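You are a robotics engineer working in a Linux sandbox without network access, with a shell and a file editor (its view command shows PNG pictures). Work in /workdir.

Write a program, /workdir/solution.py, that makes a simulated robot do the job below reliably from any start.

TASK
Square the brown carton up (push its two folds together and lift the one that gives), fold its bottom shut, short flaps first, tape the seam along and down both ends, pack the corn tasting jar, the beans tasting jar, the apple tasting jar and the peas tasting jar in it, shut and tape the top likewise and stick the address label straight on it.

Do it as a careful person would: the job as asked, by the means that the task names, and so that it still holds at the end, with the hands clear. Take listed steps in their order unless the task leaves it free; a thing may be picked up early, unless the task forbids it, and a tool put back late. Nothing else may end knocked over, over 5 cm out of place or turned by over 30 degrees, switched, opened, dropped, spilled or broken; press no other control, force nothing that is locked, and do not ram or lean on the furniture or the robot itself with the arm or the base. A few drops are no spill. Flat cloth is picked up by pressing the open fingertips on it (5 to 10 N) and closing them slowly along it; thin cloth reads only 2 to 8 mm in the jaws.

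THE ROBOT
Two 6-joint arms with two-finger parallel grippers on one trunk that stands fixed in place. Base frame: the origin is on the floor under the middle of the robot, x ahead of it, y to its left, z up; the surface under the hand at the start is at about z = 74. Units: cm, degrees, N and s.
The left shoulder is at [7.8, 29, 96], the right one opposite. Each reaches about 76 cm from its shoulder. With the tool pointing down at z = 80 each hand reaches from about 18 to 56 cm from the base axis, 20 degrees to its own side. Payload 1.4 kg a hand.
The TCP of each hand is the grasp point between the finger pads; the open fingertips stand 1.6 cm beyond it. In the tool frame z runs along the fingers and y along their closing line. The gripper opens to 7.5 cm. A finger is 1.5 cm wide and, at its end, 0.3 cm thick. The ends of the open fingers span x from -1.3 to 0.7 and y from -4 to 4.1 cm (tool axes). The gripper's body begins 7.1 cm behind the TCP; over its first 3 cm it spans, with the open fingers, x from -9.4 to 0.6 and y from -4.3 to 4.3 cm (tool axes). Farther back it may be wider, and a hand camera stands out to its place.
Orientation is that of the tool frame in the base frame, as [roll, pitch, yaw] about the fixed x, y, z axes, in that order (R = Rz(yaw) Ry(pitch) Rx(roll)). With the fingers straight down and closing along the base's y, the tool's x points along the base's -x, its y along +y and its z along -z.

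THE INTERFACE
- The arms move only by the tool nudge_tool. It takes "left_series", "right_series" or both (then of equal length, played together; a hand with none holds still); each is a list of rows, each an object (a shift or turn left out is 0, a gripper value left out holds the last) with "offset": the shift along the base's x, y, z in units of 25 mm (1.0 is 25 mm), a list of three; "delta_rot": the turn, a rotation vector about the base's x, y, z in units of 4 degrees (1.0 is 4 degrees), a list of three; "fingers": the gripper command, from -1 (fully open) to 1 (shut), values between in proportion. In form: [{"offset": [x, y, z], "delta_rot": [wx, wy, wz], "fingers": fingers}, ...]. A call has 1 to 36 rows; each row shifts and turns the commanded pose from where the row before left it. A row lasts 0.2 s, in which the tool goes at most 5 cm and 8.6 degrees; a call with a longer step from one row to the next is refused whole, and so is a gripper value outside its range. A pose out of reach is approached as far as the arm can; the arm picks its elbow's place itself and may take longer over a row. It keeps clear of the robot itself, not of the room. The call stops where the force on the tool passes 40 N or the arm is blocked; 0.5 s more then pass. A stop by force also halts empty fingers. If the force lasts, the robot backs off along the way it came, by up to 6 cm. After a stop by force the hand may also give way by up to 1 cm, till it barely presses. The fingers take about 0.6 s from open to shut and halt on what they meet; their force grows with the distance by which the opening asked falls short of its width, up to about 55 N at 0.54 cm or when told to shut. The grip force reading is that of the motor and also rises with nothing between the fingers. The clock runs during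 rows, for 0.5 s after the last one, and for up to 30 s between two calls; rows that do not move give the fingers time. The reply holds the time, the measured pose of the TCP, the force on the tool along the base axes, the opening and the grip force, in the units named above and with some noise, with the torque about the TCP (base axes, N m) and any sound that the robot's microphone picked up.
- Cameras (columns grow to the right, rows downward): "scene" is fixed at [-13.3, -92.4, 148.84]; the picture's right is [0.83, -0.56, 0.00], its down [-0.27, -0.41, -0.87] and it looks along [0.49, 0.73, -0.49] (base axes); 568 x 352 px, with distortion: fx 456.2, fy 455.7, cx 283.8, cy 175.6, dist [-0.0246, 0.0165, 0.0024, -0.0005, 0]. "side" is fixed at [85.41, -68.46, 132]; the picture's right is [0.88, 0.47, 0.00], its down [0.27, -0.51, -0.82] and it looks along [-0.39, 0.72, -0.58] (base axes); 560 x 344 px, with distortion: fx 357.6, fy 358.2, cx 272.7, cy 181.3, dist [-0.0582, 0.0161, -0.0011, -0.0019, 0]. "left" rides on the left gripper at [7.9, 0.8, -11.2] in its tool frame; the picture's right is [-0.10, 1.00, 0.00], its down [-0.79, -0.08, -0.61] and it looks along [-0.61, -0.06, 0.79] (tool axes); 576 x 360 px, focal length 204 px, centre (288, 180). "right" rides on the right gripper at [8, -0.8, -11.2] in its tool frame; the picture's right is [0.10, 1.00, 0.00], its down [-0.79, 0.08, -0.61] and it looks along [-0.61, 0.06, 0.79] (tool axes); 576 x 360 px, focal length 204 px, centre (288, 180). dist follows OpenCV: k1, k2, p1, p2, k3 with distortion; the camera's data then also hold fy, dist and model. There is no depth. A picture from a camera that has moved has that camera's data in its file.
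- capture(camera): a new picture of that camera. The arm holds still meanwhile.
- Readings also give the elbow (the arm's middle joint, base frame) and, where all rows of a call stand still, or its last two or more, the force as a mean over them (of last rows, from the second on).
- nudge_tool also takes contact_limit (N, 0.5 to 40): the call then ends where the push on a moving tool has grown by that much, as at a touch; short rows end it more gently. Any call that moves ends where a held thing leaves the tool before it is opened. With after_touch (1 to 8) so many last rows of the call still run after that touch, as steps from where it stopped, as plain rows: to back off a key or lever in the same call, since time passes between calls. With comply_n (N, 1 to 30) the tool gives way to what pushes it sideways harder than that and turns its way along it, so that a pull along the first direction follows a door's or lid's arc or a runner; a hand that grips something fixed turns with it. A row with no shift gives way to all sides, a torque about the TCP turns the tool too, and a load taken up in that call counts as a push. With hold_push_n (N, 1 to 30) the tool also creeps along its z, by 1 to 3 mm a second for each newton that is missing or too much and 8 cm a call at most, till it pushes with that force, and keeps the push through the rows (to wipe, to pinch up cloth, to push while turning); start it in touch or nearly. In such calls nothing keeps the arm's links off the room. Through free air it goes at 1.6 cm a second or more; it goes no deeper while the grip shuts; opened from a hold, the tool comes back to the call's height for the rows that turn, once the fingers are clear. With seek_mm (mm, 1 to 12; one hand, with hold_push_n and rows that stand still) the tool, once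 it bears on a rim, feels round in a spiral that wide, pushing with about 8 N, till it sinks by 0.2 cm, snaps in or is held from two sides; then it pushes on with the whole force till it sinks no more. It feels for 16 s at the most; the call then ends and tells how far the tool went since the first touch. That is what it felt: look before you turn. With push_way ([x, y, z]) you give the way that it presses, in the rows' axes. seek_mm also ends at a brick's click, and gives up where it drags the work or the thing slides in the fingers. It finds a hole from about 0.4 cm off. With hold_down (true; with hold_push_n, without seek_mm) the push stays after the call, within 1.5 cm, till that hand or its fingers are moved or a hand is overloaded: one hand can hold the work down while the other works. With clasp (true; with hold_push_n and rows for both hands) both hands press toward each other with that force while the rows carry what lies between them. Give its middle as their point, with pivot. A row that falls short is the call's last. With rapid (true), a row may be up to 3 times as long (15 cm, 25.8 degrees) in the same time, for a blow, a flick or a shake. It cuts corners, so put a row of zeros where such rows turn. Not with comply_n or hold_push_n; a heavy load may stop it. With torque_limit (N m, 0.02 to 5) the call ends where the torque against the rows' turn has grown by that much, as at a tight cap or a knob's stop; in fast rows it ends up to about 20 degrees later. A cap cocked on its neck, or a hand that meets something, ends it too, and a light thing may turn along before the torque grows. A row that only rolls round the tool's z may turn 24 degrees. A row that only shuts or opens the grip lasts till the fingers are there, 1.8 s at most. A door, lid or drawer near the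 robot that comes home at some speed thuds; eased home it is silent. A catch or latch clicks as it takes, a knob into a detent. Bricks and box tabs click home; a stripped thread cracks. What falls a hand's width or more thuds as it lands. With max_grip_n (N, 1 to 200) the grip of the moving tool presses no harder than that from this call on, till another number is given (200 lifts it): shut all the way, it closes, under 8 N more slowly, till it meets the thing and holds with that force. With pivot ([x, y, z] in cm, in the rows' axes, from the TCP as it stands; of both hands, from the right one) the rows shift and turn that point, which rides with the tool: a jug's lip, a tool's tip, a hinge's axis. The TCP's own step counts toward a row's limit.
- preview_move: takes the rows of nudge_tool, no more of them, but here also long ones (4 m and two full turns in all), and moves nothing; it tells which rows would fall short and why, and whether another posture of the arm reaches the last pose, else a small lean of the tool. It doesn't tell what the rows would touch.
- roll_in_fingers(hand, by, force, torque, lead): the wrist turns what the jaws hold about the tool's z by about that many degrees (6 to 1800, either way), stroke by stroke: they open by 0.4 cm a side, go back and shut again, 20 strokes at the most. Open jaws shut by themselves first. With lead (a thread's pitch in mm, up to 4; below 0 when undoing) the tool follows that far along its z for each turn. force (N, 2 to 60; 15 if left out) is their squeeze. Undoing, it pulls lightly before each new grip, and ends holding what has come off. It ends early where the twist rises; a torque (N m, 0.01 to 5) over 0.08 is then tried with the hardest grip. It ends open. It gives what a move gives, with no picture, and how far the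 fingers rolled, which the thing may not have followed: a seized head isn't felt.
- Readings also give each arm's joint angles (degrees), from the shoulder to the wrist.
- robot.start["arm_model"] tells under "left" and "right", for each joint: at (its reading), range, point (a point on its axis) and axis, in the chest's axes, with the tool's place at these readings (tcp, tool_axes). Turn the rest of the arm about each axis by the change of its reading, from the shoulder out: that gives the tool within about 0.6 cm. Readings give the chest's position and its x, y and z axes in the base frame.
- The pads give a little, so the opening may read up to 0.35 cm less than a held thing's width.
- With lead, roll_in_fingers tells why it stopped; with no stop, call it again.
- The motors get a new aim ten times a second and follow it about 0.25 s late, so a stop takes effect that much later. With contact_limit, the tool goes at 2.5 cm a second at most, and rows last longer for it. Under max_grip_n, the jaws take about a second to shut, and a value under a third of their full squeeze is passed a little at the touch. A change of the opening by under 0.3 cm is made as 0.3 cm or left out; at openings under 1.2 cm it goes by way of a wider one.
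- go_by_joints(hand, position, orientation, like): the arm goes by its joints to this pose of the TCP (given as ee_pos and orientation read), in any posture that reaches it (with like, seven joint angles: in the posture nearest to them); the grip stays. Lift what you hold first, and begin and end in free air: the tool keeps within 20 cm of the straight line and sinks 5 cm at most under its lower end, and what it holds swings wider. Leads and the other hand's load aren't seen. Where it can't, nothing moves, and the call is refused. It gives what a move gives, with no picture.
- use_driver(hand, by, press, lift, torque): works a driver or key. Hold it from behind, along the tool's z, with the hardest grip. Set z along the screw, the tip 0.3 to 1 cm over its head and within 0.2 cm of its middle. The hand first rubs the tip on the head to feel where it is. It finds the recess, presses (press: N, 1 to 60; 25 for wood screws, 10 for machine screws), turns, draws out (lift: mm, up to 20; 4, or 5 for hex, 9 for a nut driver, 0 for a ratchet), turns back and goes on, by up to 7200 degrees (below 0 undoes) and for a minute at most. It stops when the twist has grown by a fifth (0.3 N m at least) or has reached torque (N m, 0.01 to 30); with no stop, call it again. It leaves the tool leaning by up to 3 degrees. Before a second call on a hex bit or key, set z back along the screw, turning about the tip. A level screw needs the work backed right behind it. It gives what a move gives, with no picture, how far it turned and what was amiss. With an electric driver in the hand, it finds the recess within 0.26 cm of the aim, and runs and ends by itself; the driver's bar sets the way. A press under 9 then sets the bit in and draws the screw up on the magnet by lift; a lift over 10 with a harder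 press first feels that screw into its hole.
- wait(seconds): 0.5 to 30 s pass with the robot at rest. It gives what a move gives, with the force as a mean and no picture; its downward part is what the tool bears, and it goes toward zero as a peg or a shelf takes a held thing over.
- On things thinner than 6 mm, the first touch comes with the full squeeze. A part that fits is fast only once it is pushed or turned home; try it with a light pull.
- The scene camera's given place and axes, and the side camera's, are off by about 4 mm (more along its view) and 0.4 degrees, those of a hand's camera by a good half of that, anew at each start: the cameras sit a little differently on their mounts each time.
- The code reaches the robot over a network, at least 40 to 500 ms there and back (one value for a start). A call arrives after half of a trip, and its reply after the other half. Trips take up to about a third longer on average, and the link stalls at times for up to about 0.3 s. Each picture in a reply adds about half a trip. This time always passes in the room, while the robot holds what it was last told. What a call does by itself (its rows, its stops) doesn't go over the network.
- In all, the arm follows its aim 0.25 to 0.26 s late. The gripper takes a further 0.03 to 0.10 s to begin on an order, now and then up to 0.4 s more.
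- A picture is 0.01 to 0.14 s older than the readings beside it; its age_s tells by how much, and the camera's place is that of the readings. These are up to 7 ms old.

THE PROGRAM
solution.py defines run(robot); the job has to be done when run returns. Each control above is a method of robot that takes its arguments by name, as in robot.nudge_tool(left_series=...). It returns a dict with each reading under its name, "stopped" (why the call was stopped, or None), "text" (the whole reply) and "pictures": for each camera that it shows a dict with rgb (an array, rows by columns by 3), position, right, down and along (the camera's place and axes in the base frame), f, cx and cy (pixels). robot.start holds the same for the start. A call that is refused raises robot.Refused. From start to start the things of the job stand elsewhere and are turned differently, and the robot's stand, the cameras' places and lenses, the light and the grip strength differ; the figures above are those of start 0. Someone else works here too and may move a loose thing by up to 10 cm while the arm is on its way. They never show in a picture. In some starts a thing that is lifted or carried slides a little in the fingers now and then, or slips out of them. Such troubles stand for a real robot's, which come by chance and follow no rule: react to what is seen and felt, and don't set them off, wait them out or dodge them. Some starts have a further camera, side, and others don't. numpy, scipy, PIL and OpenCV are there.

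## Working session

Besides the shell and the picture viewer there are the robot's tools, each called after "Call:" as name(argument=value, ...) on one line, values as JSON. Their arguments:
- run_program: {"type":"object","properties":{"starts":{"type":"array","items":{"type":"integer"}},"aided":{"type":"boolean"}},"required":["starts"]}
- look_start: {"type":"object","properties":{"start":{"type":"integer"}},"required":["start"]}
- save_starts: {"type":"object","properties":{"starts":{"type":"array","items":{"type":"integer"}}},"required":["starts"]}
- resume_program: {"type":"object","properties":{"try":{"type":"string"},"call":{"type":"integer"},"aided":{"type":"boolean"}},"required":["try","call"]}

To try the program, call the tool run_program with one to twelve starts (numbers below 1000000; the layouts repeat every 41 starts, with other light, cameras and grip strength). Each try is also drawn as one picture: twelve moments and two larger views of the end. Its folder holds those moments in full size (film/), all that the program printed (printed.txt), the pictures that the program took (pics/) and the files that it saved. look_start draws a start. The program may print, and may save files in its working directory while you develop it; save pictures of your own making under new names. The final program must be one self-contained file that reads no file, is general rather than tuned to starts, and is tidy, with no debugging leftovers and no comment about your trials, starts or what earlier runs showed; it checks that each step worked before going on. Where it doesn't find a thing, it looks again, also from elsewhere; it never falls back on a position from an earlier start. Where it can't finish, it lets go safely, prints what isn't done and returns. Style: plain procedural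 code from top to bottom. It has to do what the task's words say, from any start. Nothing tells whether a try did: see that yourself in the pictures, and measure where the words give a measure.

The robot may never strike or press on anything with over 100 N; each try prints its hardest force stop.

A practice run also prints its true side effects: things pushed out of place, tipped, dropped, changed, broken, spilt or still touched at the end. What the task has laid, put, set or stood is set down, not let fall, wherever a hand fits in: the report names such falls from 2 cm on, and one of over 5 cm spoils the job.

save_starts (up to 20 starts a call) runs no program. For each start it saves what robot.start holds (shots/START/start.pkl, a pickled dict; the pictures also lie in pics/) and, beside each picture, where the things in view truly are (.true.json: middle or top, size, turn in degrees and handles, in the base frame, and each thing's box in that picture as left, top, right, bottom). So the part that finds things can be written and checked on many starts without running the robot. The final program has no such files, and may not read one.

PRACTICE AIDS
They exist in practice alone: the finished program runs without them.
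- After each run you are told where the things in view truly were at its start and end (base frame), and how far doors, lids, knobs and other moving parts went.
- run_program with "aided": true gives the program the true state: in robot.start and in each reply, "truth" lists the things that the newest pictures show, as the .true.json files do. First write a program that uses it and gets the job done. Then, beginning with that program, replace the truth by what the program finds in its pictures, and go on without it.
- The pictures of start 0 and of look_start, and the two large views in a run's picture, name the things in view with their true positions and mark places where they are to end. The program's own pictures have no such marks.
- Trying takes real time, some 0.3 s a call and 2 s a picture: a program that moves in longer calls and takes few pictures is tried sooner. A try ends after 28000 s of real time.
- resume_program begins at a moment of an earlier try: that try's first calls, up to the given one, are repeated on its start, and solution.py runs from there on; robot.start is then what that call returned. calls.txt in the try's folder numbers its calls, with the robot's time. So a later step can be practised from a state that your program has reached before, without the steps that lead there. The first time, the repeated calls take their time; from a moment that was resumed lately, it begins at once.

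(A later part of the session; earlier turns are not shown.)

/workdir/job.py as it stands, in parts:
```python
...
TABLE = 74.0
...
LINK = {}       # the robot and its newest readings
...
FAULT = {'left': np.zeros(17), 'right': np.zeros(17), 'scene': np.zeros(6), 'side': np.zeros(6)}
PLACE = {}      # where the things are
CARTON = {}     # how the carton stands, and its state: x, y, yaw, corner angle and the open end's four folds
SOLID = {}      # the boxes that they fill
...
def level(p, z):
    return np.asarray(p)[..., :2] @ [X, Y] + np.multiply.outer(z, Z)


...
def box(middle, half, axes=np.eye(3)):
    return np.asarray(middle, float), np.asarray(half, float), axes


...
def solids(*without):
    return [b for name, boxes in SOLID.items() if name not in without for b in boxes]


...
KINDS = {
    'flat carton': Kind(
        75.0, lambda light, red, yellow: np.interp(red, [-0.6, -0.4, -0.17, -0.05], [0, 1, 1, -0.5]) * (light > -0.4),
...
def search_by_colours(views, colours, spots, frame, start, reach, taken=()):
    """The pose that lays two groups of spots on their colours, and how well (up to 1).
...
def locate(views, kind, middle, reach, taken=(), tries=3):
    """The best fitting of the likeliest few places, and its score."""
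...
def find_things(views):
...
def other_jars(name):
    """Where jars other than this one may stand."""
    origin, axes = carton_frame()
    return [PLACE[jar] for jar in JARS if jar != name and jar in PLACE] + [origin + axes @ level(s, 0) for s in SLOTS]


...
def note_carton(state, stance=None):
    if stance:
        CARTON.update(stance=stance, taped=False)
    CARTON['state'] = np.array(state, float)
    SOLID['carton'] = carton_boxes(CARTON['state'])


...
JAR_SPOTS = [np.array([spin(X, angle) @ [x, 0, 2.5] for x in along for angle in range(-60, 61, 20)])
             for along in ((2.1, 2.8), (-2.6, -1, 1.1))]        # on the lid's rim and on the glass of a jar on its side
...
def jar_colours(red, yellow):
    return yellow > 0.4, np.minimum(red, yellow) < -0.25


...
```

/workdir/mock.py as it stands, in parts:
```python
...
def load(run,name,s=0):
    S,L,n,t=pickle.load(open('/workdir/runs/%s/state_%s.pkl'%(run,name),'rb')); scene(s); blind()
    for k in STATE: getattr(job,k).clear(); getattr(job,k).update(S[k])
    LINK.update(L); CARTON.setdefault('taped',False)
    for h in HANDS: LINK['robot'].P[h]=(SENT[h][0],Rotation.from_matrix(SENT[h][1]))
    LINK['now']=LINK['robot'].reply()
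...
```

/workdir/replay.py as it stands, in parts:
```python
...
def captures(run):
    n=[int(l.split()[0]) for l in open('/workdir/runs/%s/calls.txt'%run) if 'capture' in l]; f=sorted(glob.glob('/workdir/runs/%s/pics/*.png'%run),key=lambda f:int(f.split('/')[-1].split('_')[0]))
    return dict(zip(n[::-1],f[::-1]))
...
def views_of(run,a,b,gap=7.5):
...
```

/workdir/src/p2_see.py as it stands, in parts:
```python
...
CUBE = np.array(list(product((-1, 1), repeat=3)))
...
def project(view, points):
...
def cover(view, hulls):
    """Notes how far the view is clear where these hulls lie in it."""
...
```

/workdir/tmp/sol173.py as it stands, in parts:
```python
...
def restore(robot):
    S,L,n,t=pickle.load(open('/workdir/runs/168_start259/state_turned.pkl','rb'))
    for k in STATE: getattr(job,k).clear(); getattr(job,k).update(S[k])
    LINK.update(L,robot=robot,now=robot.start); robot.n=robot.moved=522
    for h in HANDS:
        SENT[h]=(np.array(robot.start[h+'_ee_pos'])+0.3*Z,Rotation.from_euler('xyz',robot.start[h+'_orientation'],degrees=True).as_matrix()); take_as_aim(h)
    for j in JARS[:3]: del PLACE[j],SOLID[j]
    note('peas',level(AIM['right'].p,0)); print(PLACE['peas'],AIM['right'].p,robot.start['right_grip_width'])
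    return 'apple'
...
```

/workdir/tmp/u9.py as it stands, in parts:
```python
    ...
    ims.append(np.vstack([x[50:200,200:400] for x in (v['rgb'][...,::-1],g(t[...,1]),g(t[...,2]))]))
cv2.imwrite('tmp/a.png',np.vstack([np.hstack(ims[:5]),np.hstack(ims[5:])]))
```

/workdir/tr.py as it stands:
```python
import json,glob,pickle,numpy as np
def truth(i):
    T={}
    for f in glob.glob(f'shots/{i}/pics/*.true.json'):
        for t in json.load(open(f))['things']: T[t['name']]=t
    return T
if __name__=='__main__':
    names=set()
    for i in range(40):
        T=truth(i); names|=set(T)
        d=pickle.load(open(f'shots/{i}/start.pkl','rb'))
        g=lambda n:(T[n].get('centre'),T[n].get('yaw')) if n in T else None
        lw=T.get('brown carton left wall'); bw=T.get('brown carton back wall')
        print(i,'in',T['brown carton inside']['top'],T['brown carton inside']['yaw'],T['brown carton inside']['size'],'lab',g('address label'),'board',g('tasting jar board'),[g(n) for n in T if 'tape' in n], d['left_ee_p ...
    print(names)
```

View /workdir/tmp/ends174.png

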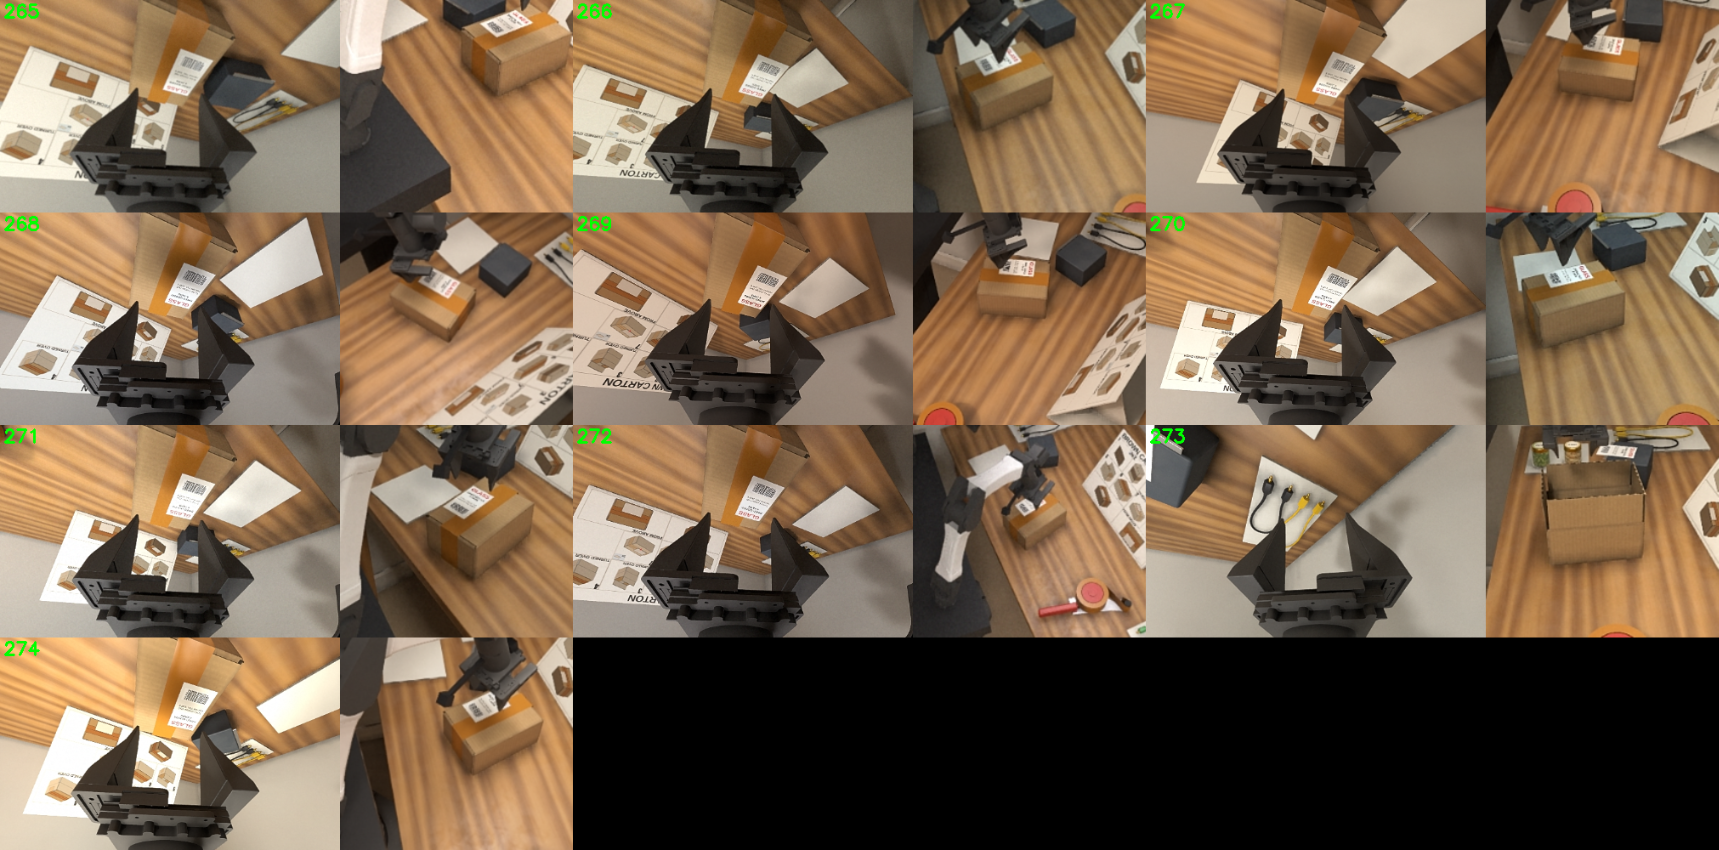

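View /workdir/tmp/b.png

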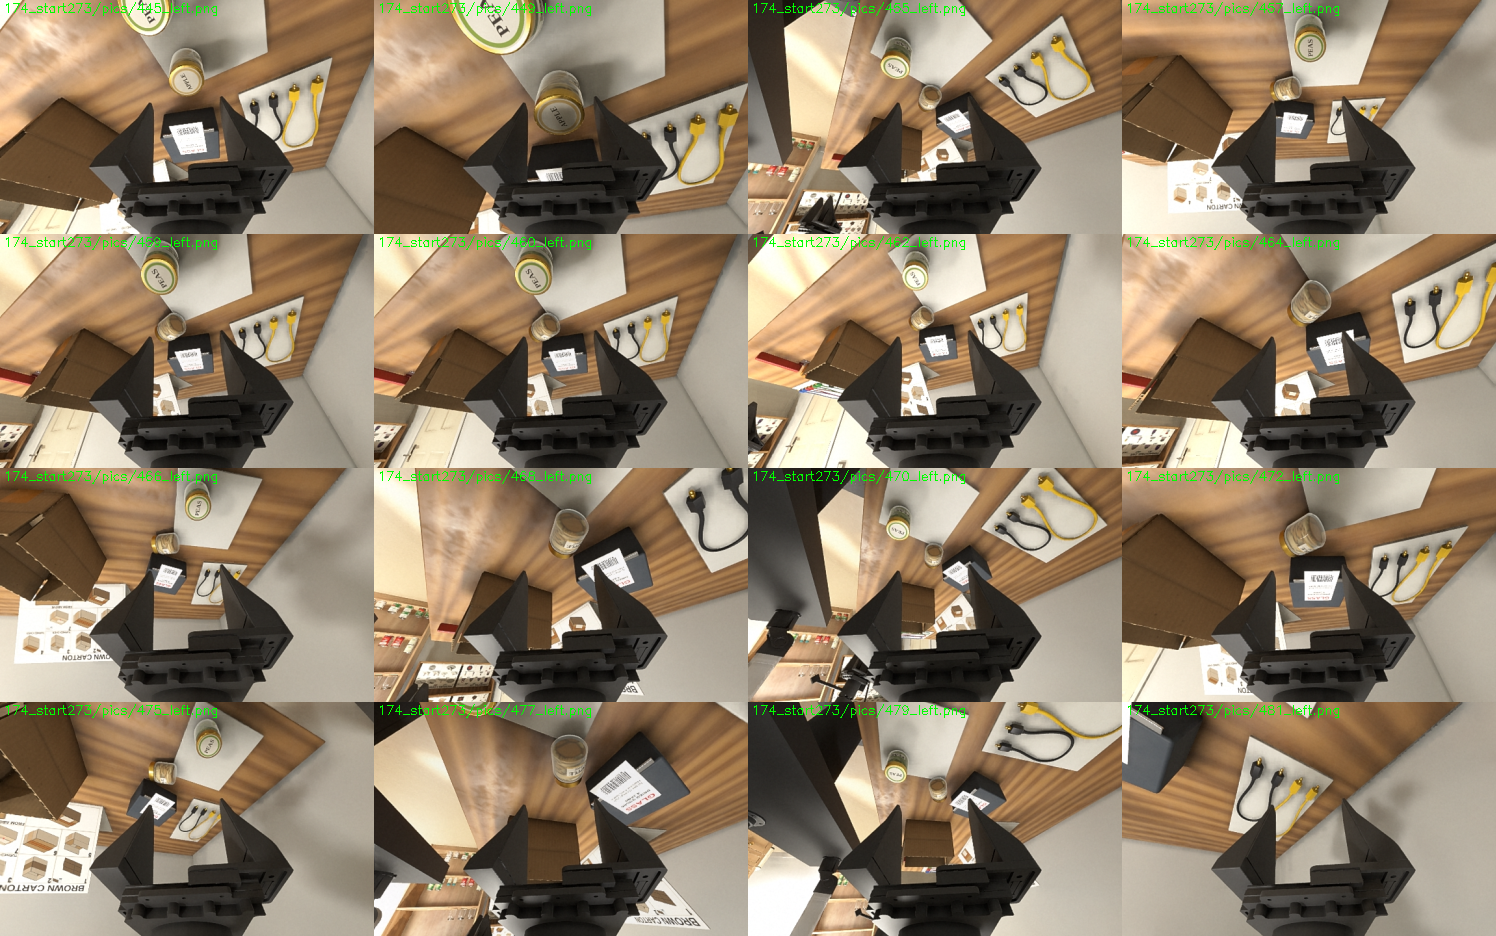

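```bash
cd /workdir && cat > tmp/u11.py <<'E'
from replay import *
import time
run='174_start273'; load('168_start259','turned')
for k in FAULT: FAULT[k][:]=0
keep=dict(CARTON); PLACE.clear(); SOLID.clear(); SOLID['table']=[box([60,0,TABLE-10],[60,120,10])]; SOLID['wall']=[box([50,48,100],[80,10,60])]
C=captures(run); print([(n,C[n].split('_')[-1][:2]) for n in sorted(C)[:26]])
t=time.time()
find_things(views_of(run,1,45)); print({k:v.round(1) for k,v in PLACE.items()},time.time()-t)
pickle.dump(({k:getattr(job,k) for k in STATE},LINK['wood']),open('tmp/s273.pkl','wb'))
for k in ('flat carton','corn','beans'): PLACE.pop(k,0); SOLID.pop(k,0)
CARTON.update(keep); note_carton([45.5,-16.4,5,90,0,0,0,0])
ims=[]
for N in ((420,422),(424,427),(429,433),(437,441)):
    V=[views_of(run,n,n)[0] for n in N]
    for v in V: cover(v,[level(o,80)+CUBE*(2.6,2.6,1.3) for o in other_jars('apple')])
    f=lambda near,reach,taken:search_by_colours(V,jar_colours,JAR_SPOTS,toppled_frame,np.array(near,float),reach,taken)
    print(N,*['%s %.2f'%(p.round(1),s) for p,s in (f(PLACE['apple'],7,solids('table','board','apple')),f((43.4,10.7,0),1.2,()),locate(V,'jar',PLACE['apple'],13,other_jars('apple')))])
    for v in V:
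        l,r,y=np.moveaxis(v['tone']-LINK['wood'][v['camera']],-1,0); a,b=jar_colours(r,y); im=v['rgb'][...,::-1].copy(); m=im//2; m[b]=(255,0,0); m[a]=(0,255,255)
        c=project(v,np.array([43.4,10.7,77])).astype(int); cut=lambda im:cv2.resize(cv2.getRectSubPix(im,(100,100),(int(c[0]),int(c[1]))),None,fx=2,fy=2); ims.append(np.r_[cut(im),cut(m)])
cv2.imwrite('tmp/a.png',np.concatenate(ims,1))
E
timeout 170 ./py tmp/u11.py
```

```text
[(3, 'le'), (5, 'le'), (7, 'le'), (9, 'le'), (11, 'le'), (13, 'le'), (15, 'le'), (17, 'le'), (19, 'le'), (21, 'le'), (24, 'ri'), (26, 'ri'), (28, 'ri'), (30, 'ri'), (32, 'ri'), (34, 'ri'), (36, 'ri'), (38, 'ri'), (40, 'ri'), (42, 'ri'), (44, 'sc'), (45, 'si'), (50, 'ri'), (51, 'sc'), (52, 'si'), (57, 'ri')]
Traceback (most recent call last):
  File "/workdir/tmp/u11.py", line 8, in <module>
    find_things(views_of(run,1,45)); print({k:v.round(1) for k,v in PLACE.items()},time.time()-t)
    ~~~~~~~~~~~^^^^^^^^^^^^^^^^^^^^
  File "/workdir/job.py", line 1012, in find_things
    corner, *places = calibrate(views, matches, things + [('jar', place) for place in name_jars(views, jars)])
                      ~~~~~~~~~^^^^^^^^^^^^^^^^^^^^^^^^^^^^^^^^^^^^^^^^^^^^^^^^^^^^^^^^^^^^^^^^^^^^^^^^^^^^^^^
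  File "/workdir/job.py", line 937, in calibrate
    x = adjust(views, misfit, tolerances, x, [1, 1, 3] * len(things))
  File "/workdir/job.py", line 744, in adjust
    values = values - np.linalg.solve(weighted @ slopes.T + np.diag(spread ** -2.0),
                                      ~~~~~~~~~~~~~~~~~~~~^~~~~~~~~~~~~~~~~~~~~~~~~
ValueError: operands could not be broadcast together with shapes (64,64) (73,73) 
```

View /workdir/tmp/a.png

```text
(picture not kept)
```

```bash
cd /workdir && grep -n "job\.\|^def \|^import\|^from" mock.py | cut -c1-260; sed -i 's/^from replay import \*/import job; REAL={k:v for k,v in vars(job).items() if callable(v)}\nfrom replay import */; s/^for k in FAULT: FAULT\[k\]\[:\]=0/vars(job).update(REAL); globals().update(REAL)\nfor k in FAULT: FAULT[k][:]=0/' tmp/u11.py; timeout 170 ./py tmp/u11.py
```

```text
1:from dev import *
23:from tr import truth
24:def scene(s):
35:def blind():
36:    job.look=lambda c:None; job.look_again=lambda *a:0; job.locate=lambda v,k,p,*a,**kw:(p,1)
40:    job.norm_=job.norm
41:    job.see_carton=see; c0=job.choose
44:    job.choose=ch
46:def load(run,name,s=0):
52:def why(hand,ways,other=None,boxes=None):
58:def verbose():
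59:    c0=job.choose; L=[]
62:    r0=job.clasping_rooms
65:    s0=job.send
72:    ro=job.roll; job.roll=lambda *a,**k:ro(*a,**k)-[0.5*(a[-1][1]>0.1),0]
73:    job.choose,job.clasping_rooms,job.send=ch,cr,send; job.see_gun=lambda *a:1; job.heard=lambda s:2 if s=='rip' else HEAR(); return L
75:def attempt(f):
78:def blame(hand,ways,skip=('table','flat carton','carton')):
Traceback (most recent call last):
  File "/workdir/tmp/u11.py", line 8, in <module>
    C=captures(run); print([(n,C[n].split('_')[-1][:2]) for n in sorted(C)[:26]])
  File "/workdir/replay.py", line 4, in captures
    n=[int(l.split()[0]) for l in open('/workdir/runs/%s/calls.txt'%run) if 'capture' in l]; f=sorted(glob.glob('/workdir/runs/%s/pics/*.png'%run),key=lambda f:int(f.split('/')[-1].split('_')[0]))
                                  ~~~~^^^^^^^^^^^^^^^^^^^^^^^^^^^^^^^^^^
FileNotFoundError: [Errno 2] No such file or directory: '/workdir/runs/<function run at 0x7fcba37ae840>/calls.txt'
```

```bash
cd /workdir && sed -i "s/globals().update(REAL)/globals().update(REAL); run='174_start273'/" tmp/u11.py; timeout 170 ./py tmp/u11.py | tail -5
```

```text
{'flat carton': array([  42. ,  -19.1, -109.6]), 'label': array([ 52.3,  11.9, -14.9]), 'gun': array([ 44.3, -50.1,   3.3]), 'board': array([35.6, 21.3,  0.3]), 'corn': array([40.1, 25.7,  0. ]), 'beans': array([40.2, 17.1, -0. ]), 'apple': array([31.1, 25.7,  0. ]), 'peas': array([31.2, 17. , -0. ]), 'corner': array([21.5, 45.3,  2.3])} 11.64983057975769
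(420, 422) [ 34.3  23.6 -54.3] 0.50 [ 42.9  10.6 -99.2] 0.47 [42.2 12.2  0. ] 0.30
(424, 427) [34.8 24.4 72.8] 0.50 [  43.9   10.7 -140.4] 0.49 [37.9 26.8  0. ] 0.18
(429, 433) [ 38.4  17.1 128.4] 0.50 [ 43.1  10.6 -89.2] 0.54 [41.4 12.9  0. ] 0.32
(437, 441) [ 37.8  16.2 157.1] 0.48 [ 43.3  10.8 -90.1] 0.60 [42.9 12.   0. ] 0.32
```

View /workdir/tmp/a.png

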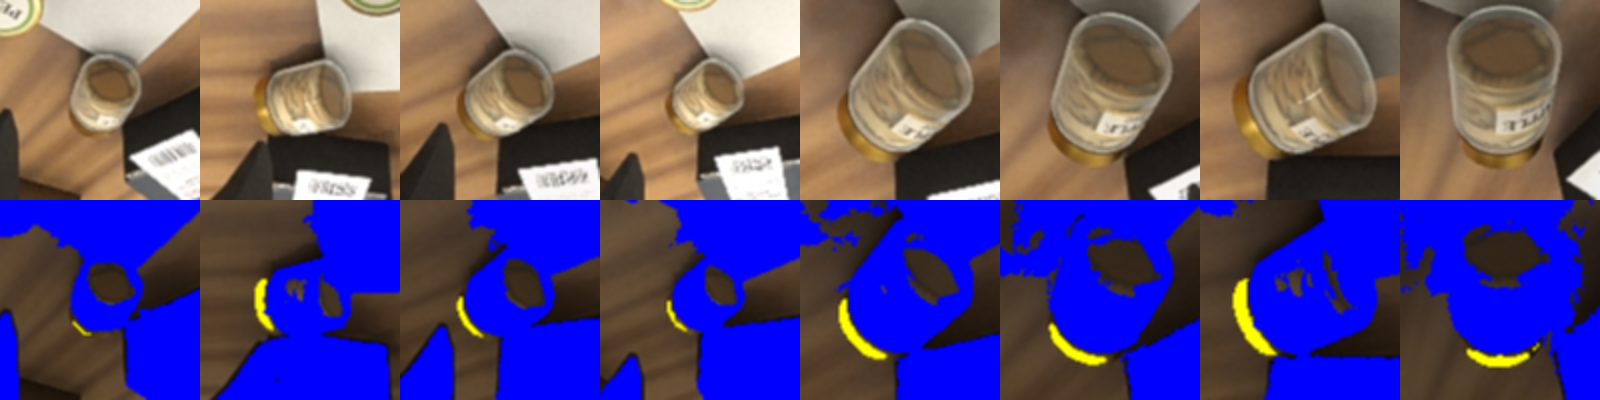

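```bash
cd /workdir && cmp solution.py tmp/job_174.py && echo "solution.py is the file tested on 265-274" && grep -n "^import\|^from" solution.py
```

```text
solution.py is the file tested on 265-274
5:import re
6:from collections import namedtuple
7:from itertools import combinations, product
9:import cv2
10:import numpy as np
11:from scipy.ndimage import gaussian_filter1d, maximum_filter1d
12:from scipy.sparse.csgraph import dijkstra
13:from scipy.spatial.transform import Rotation
```

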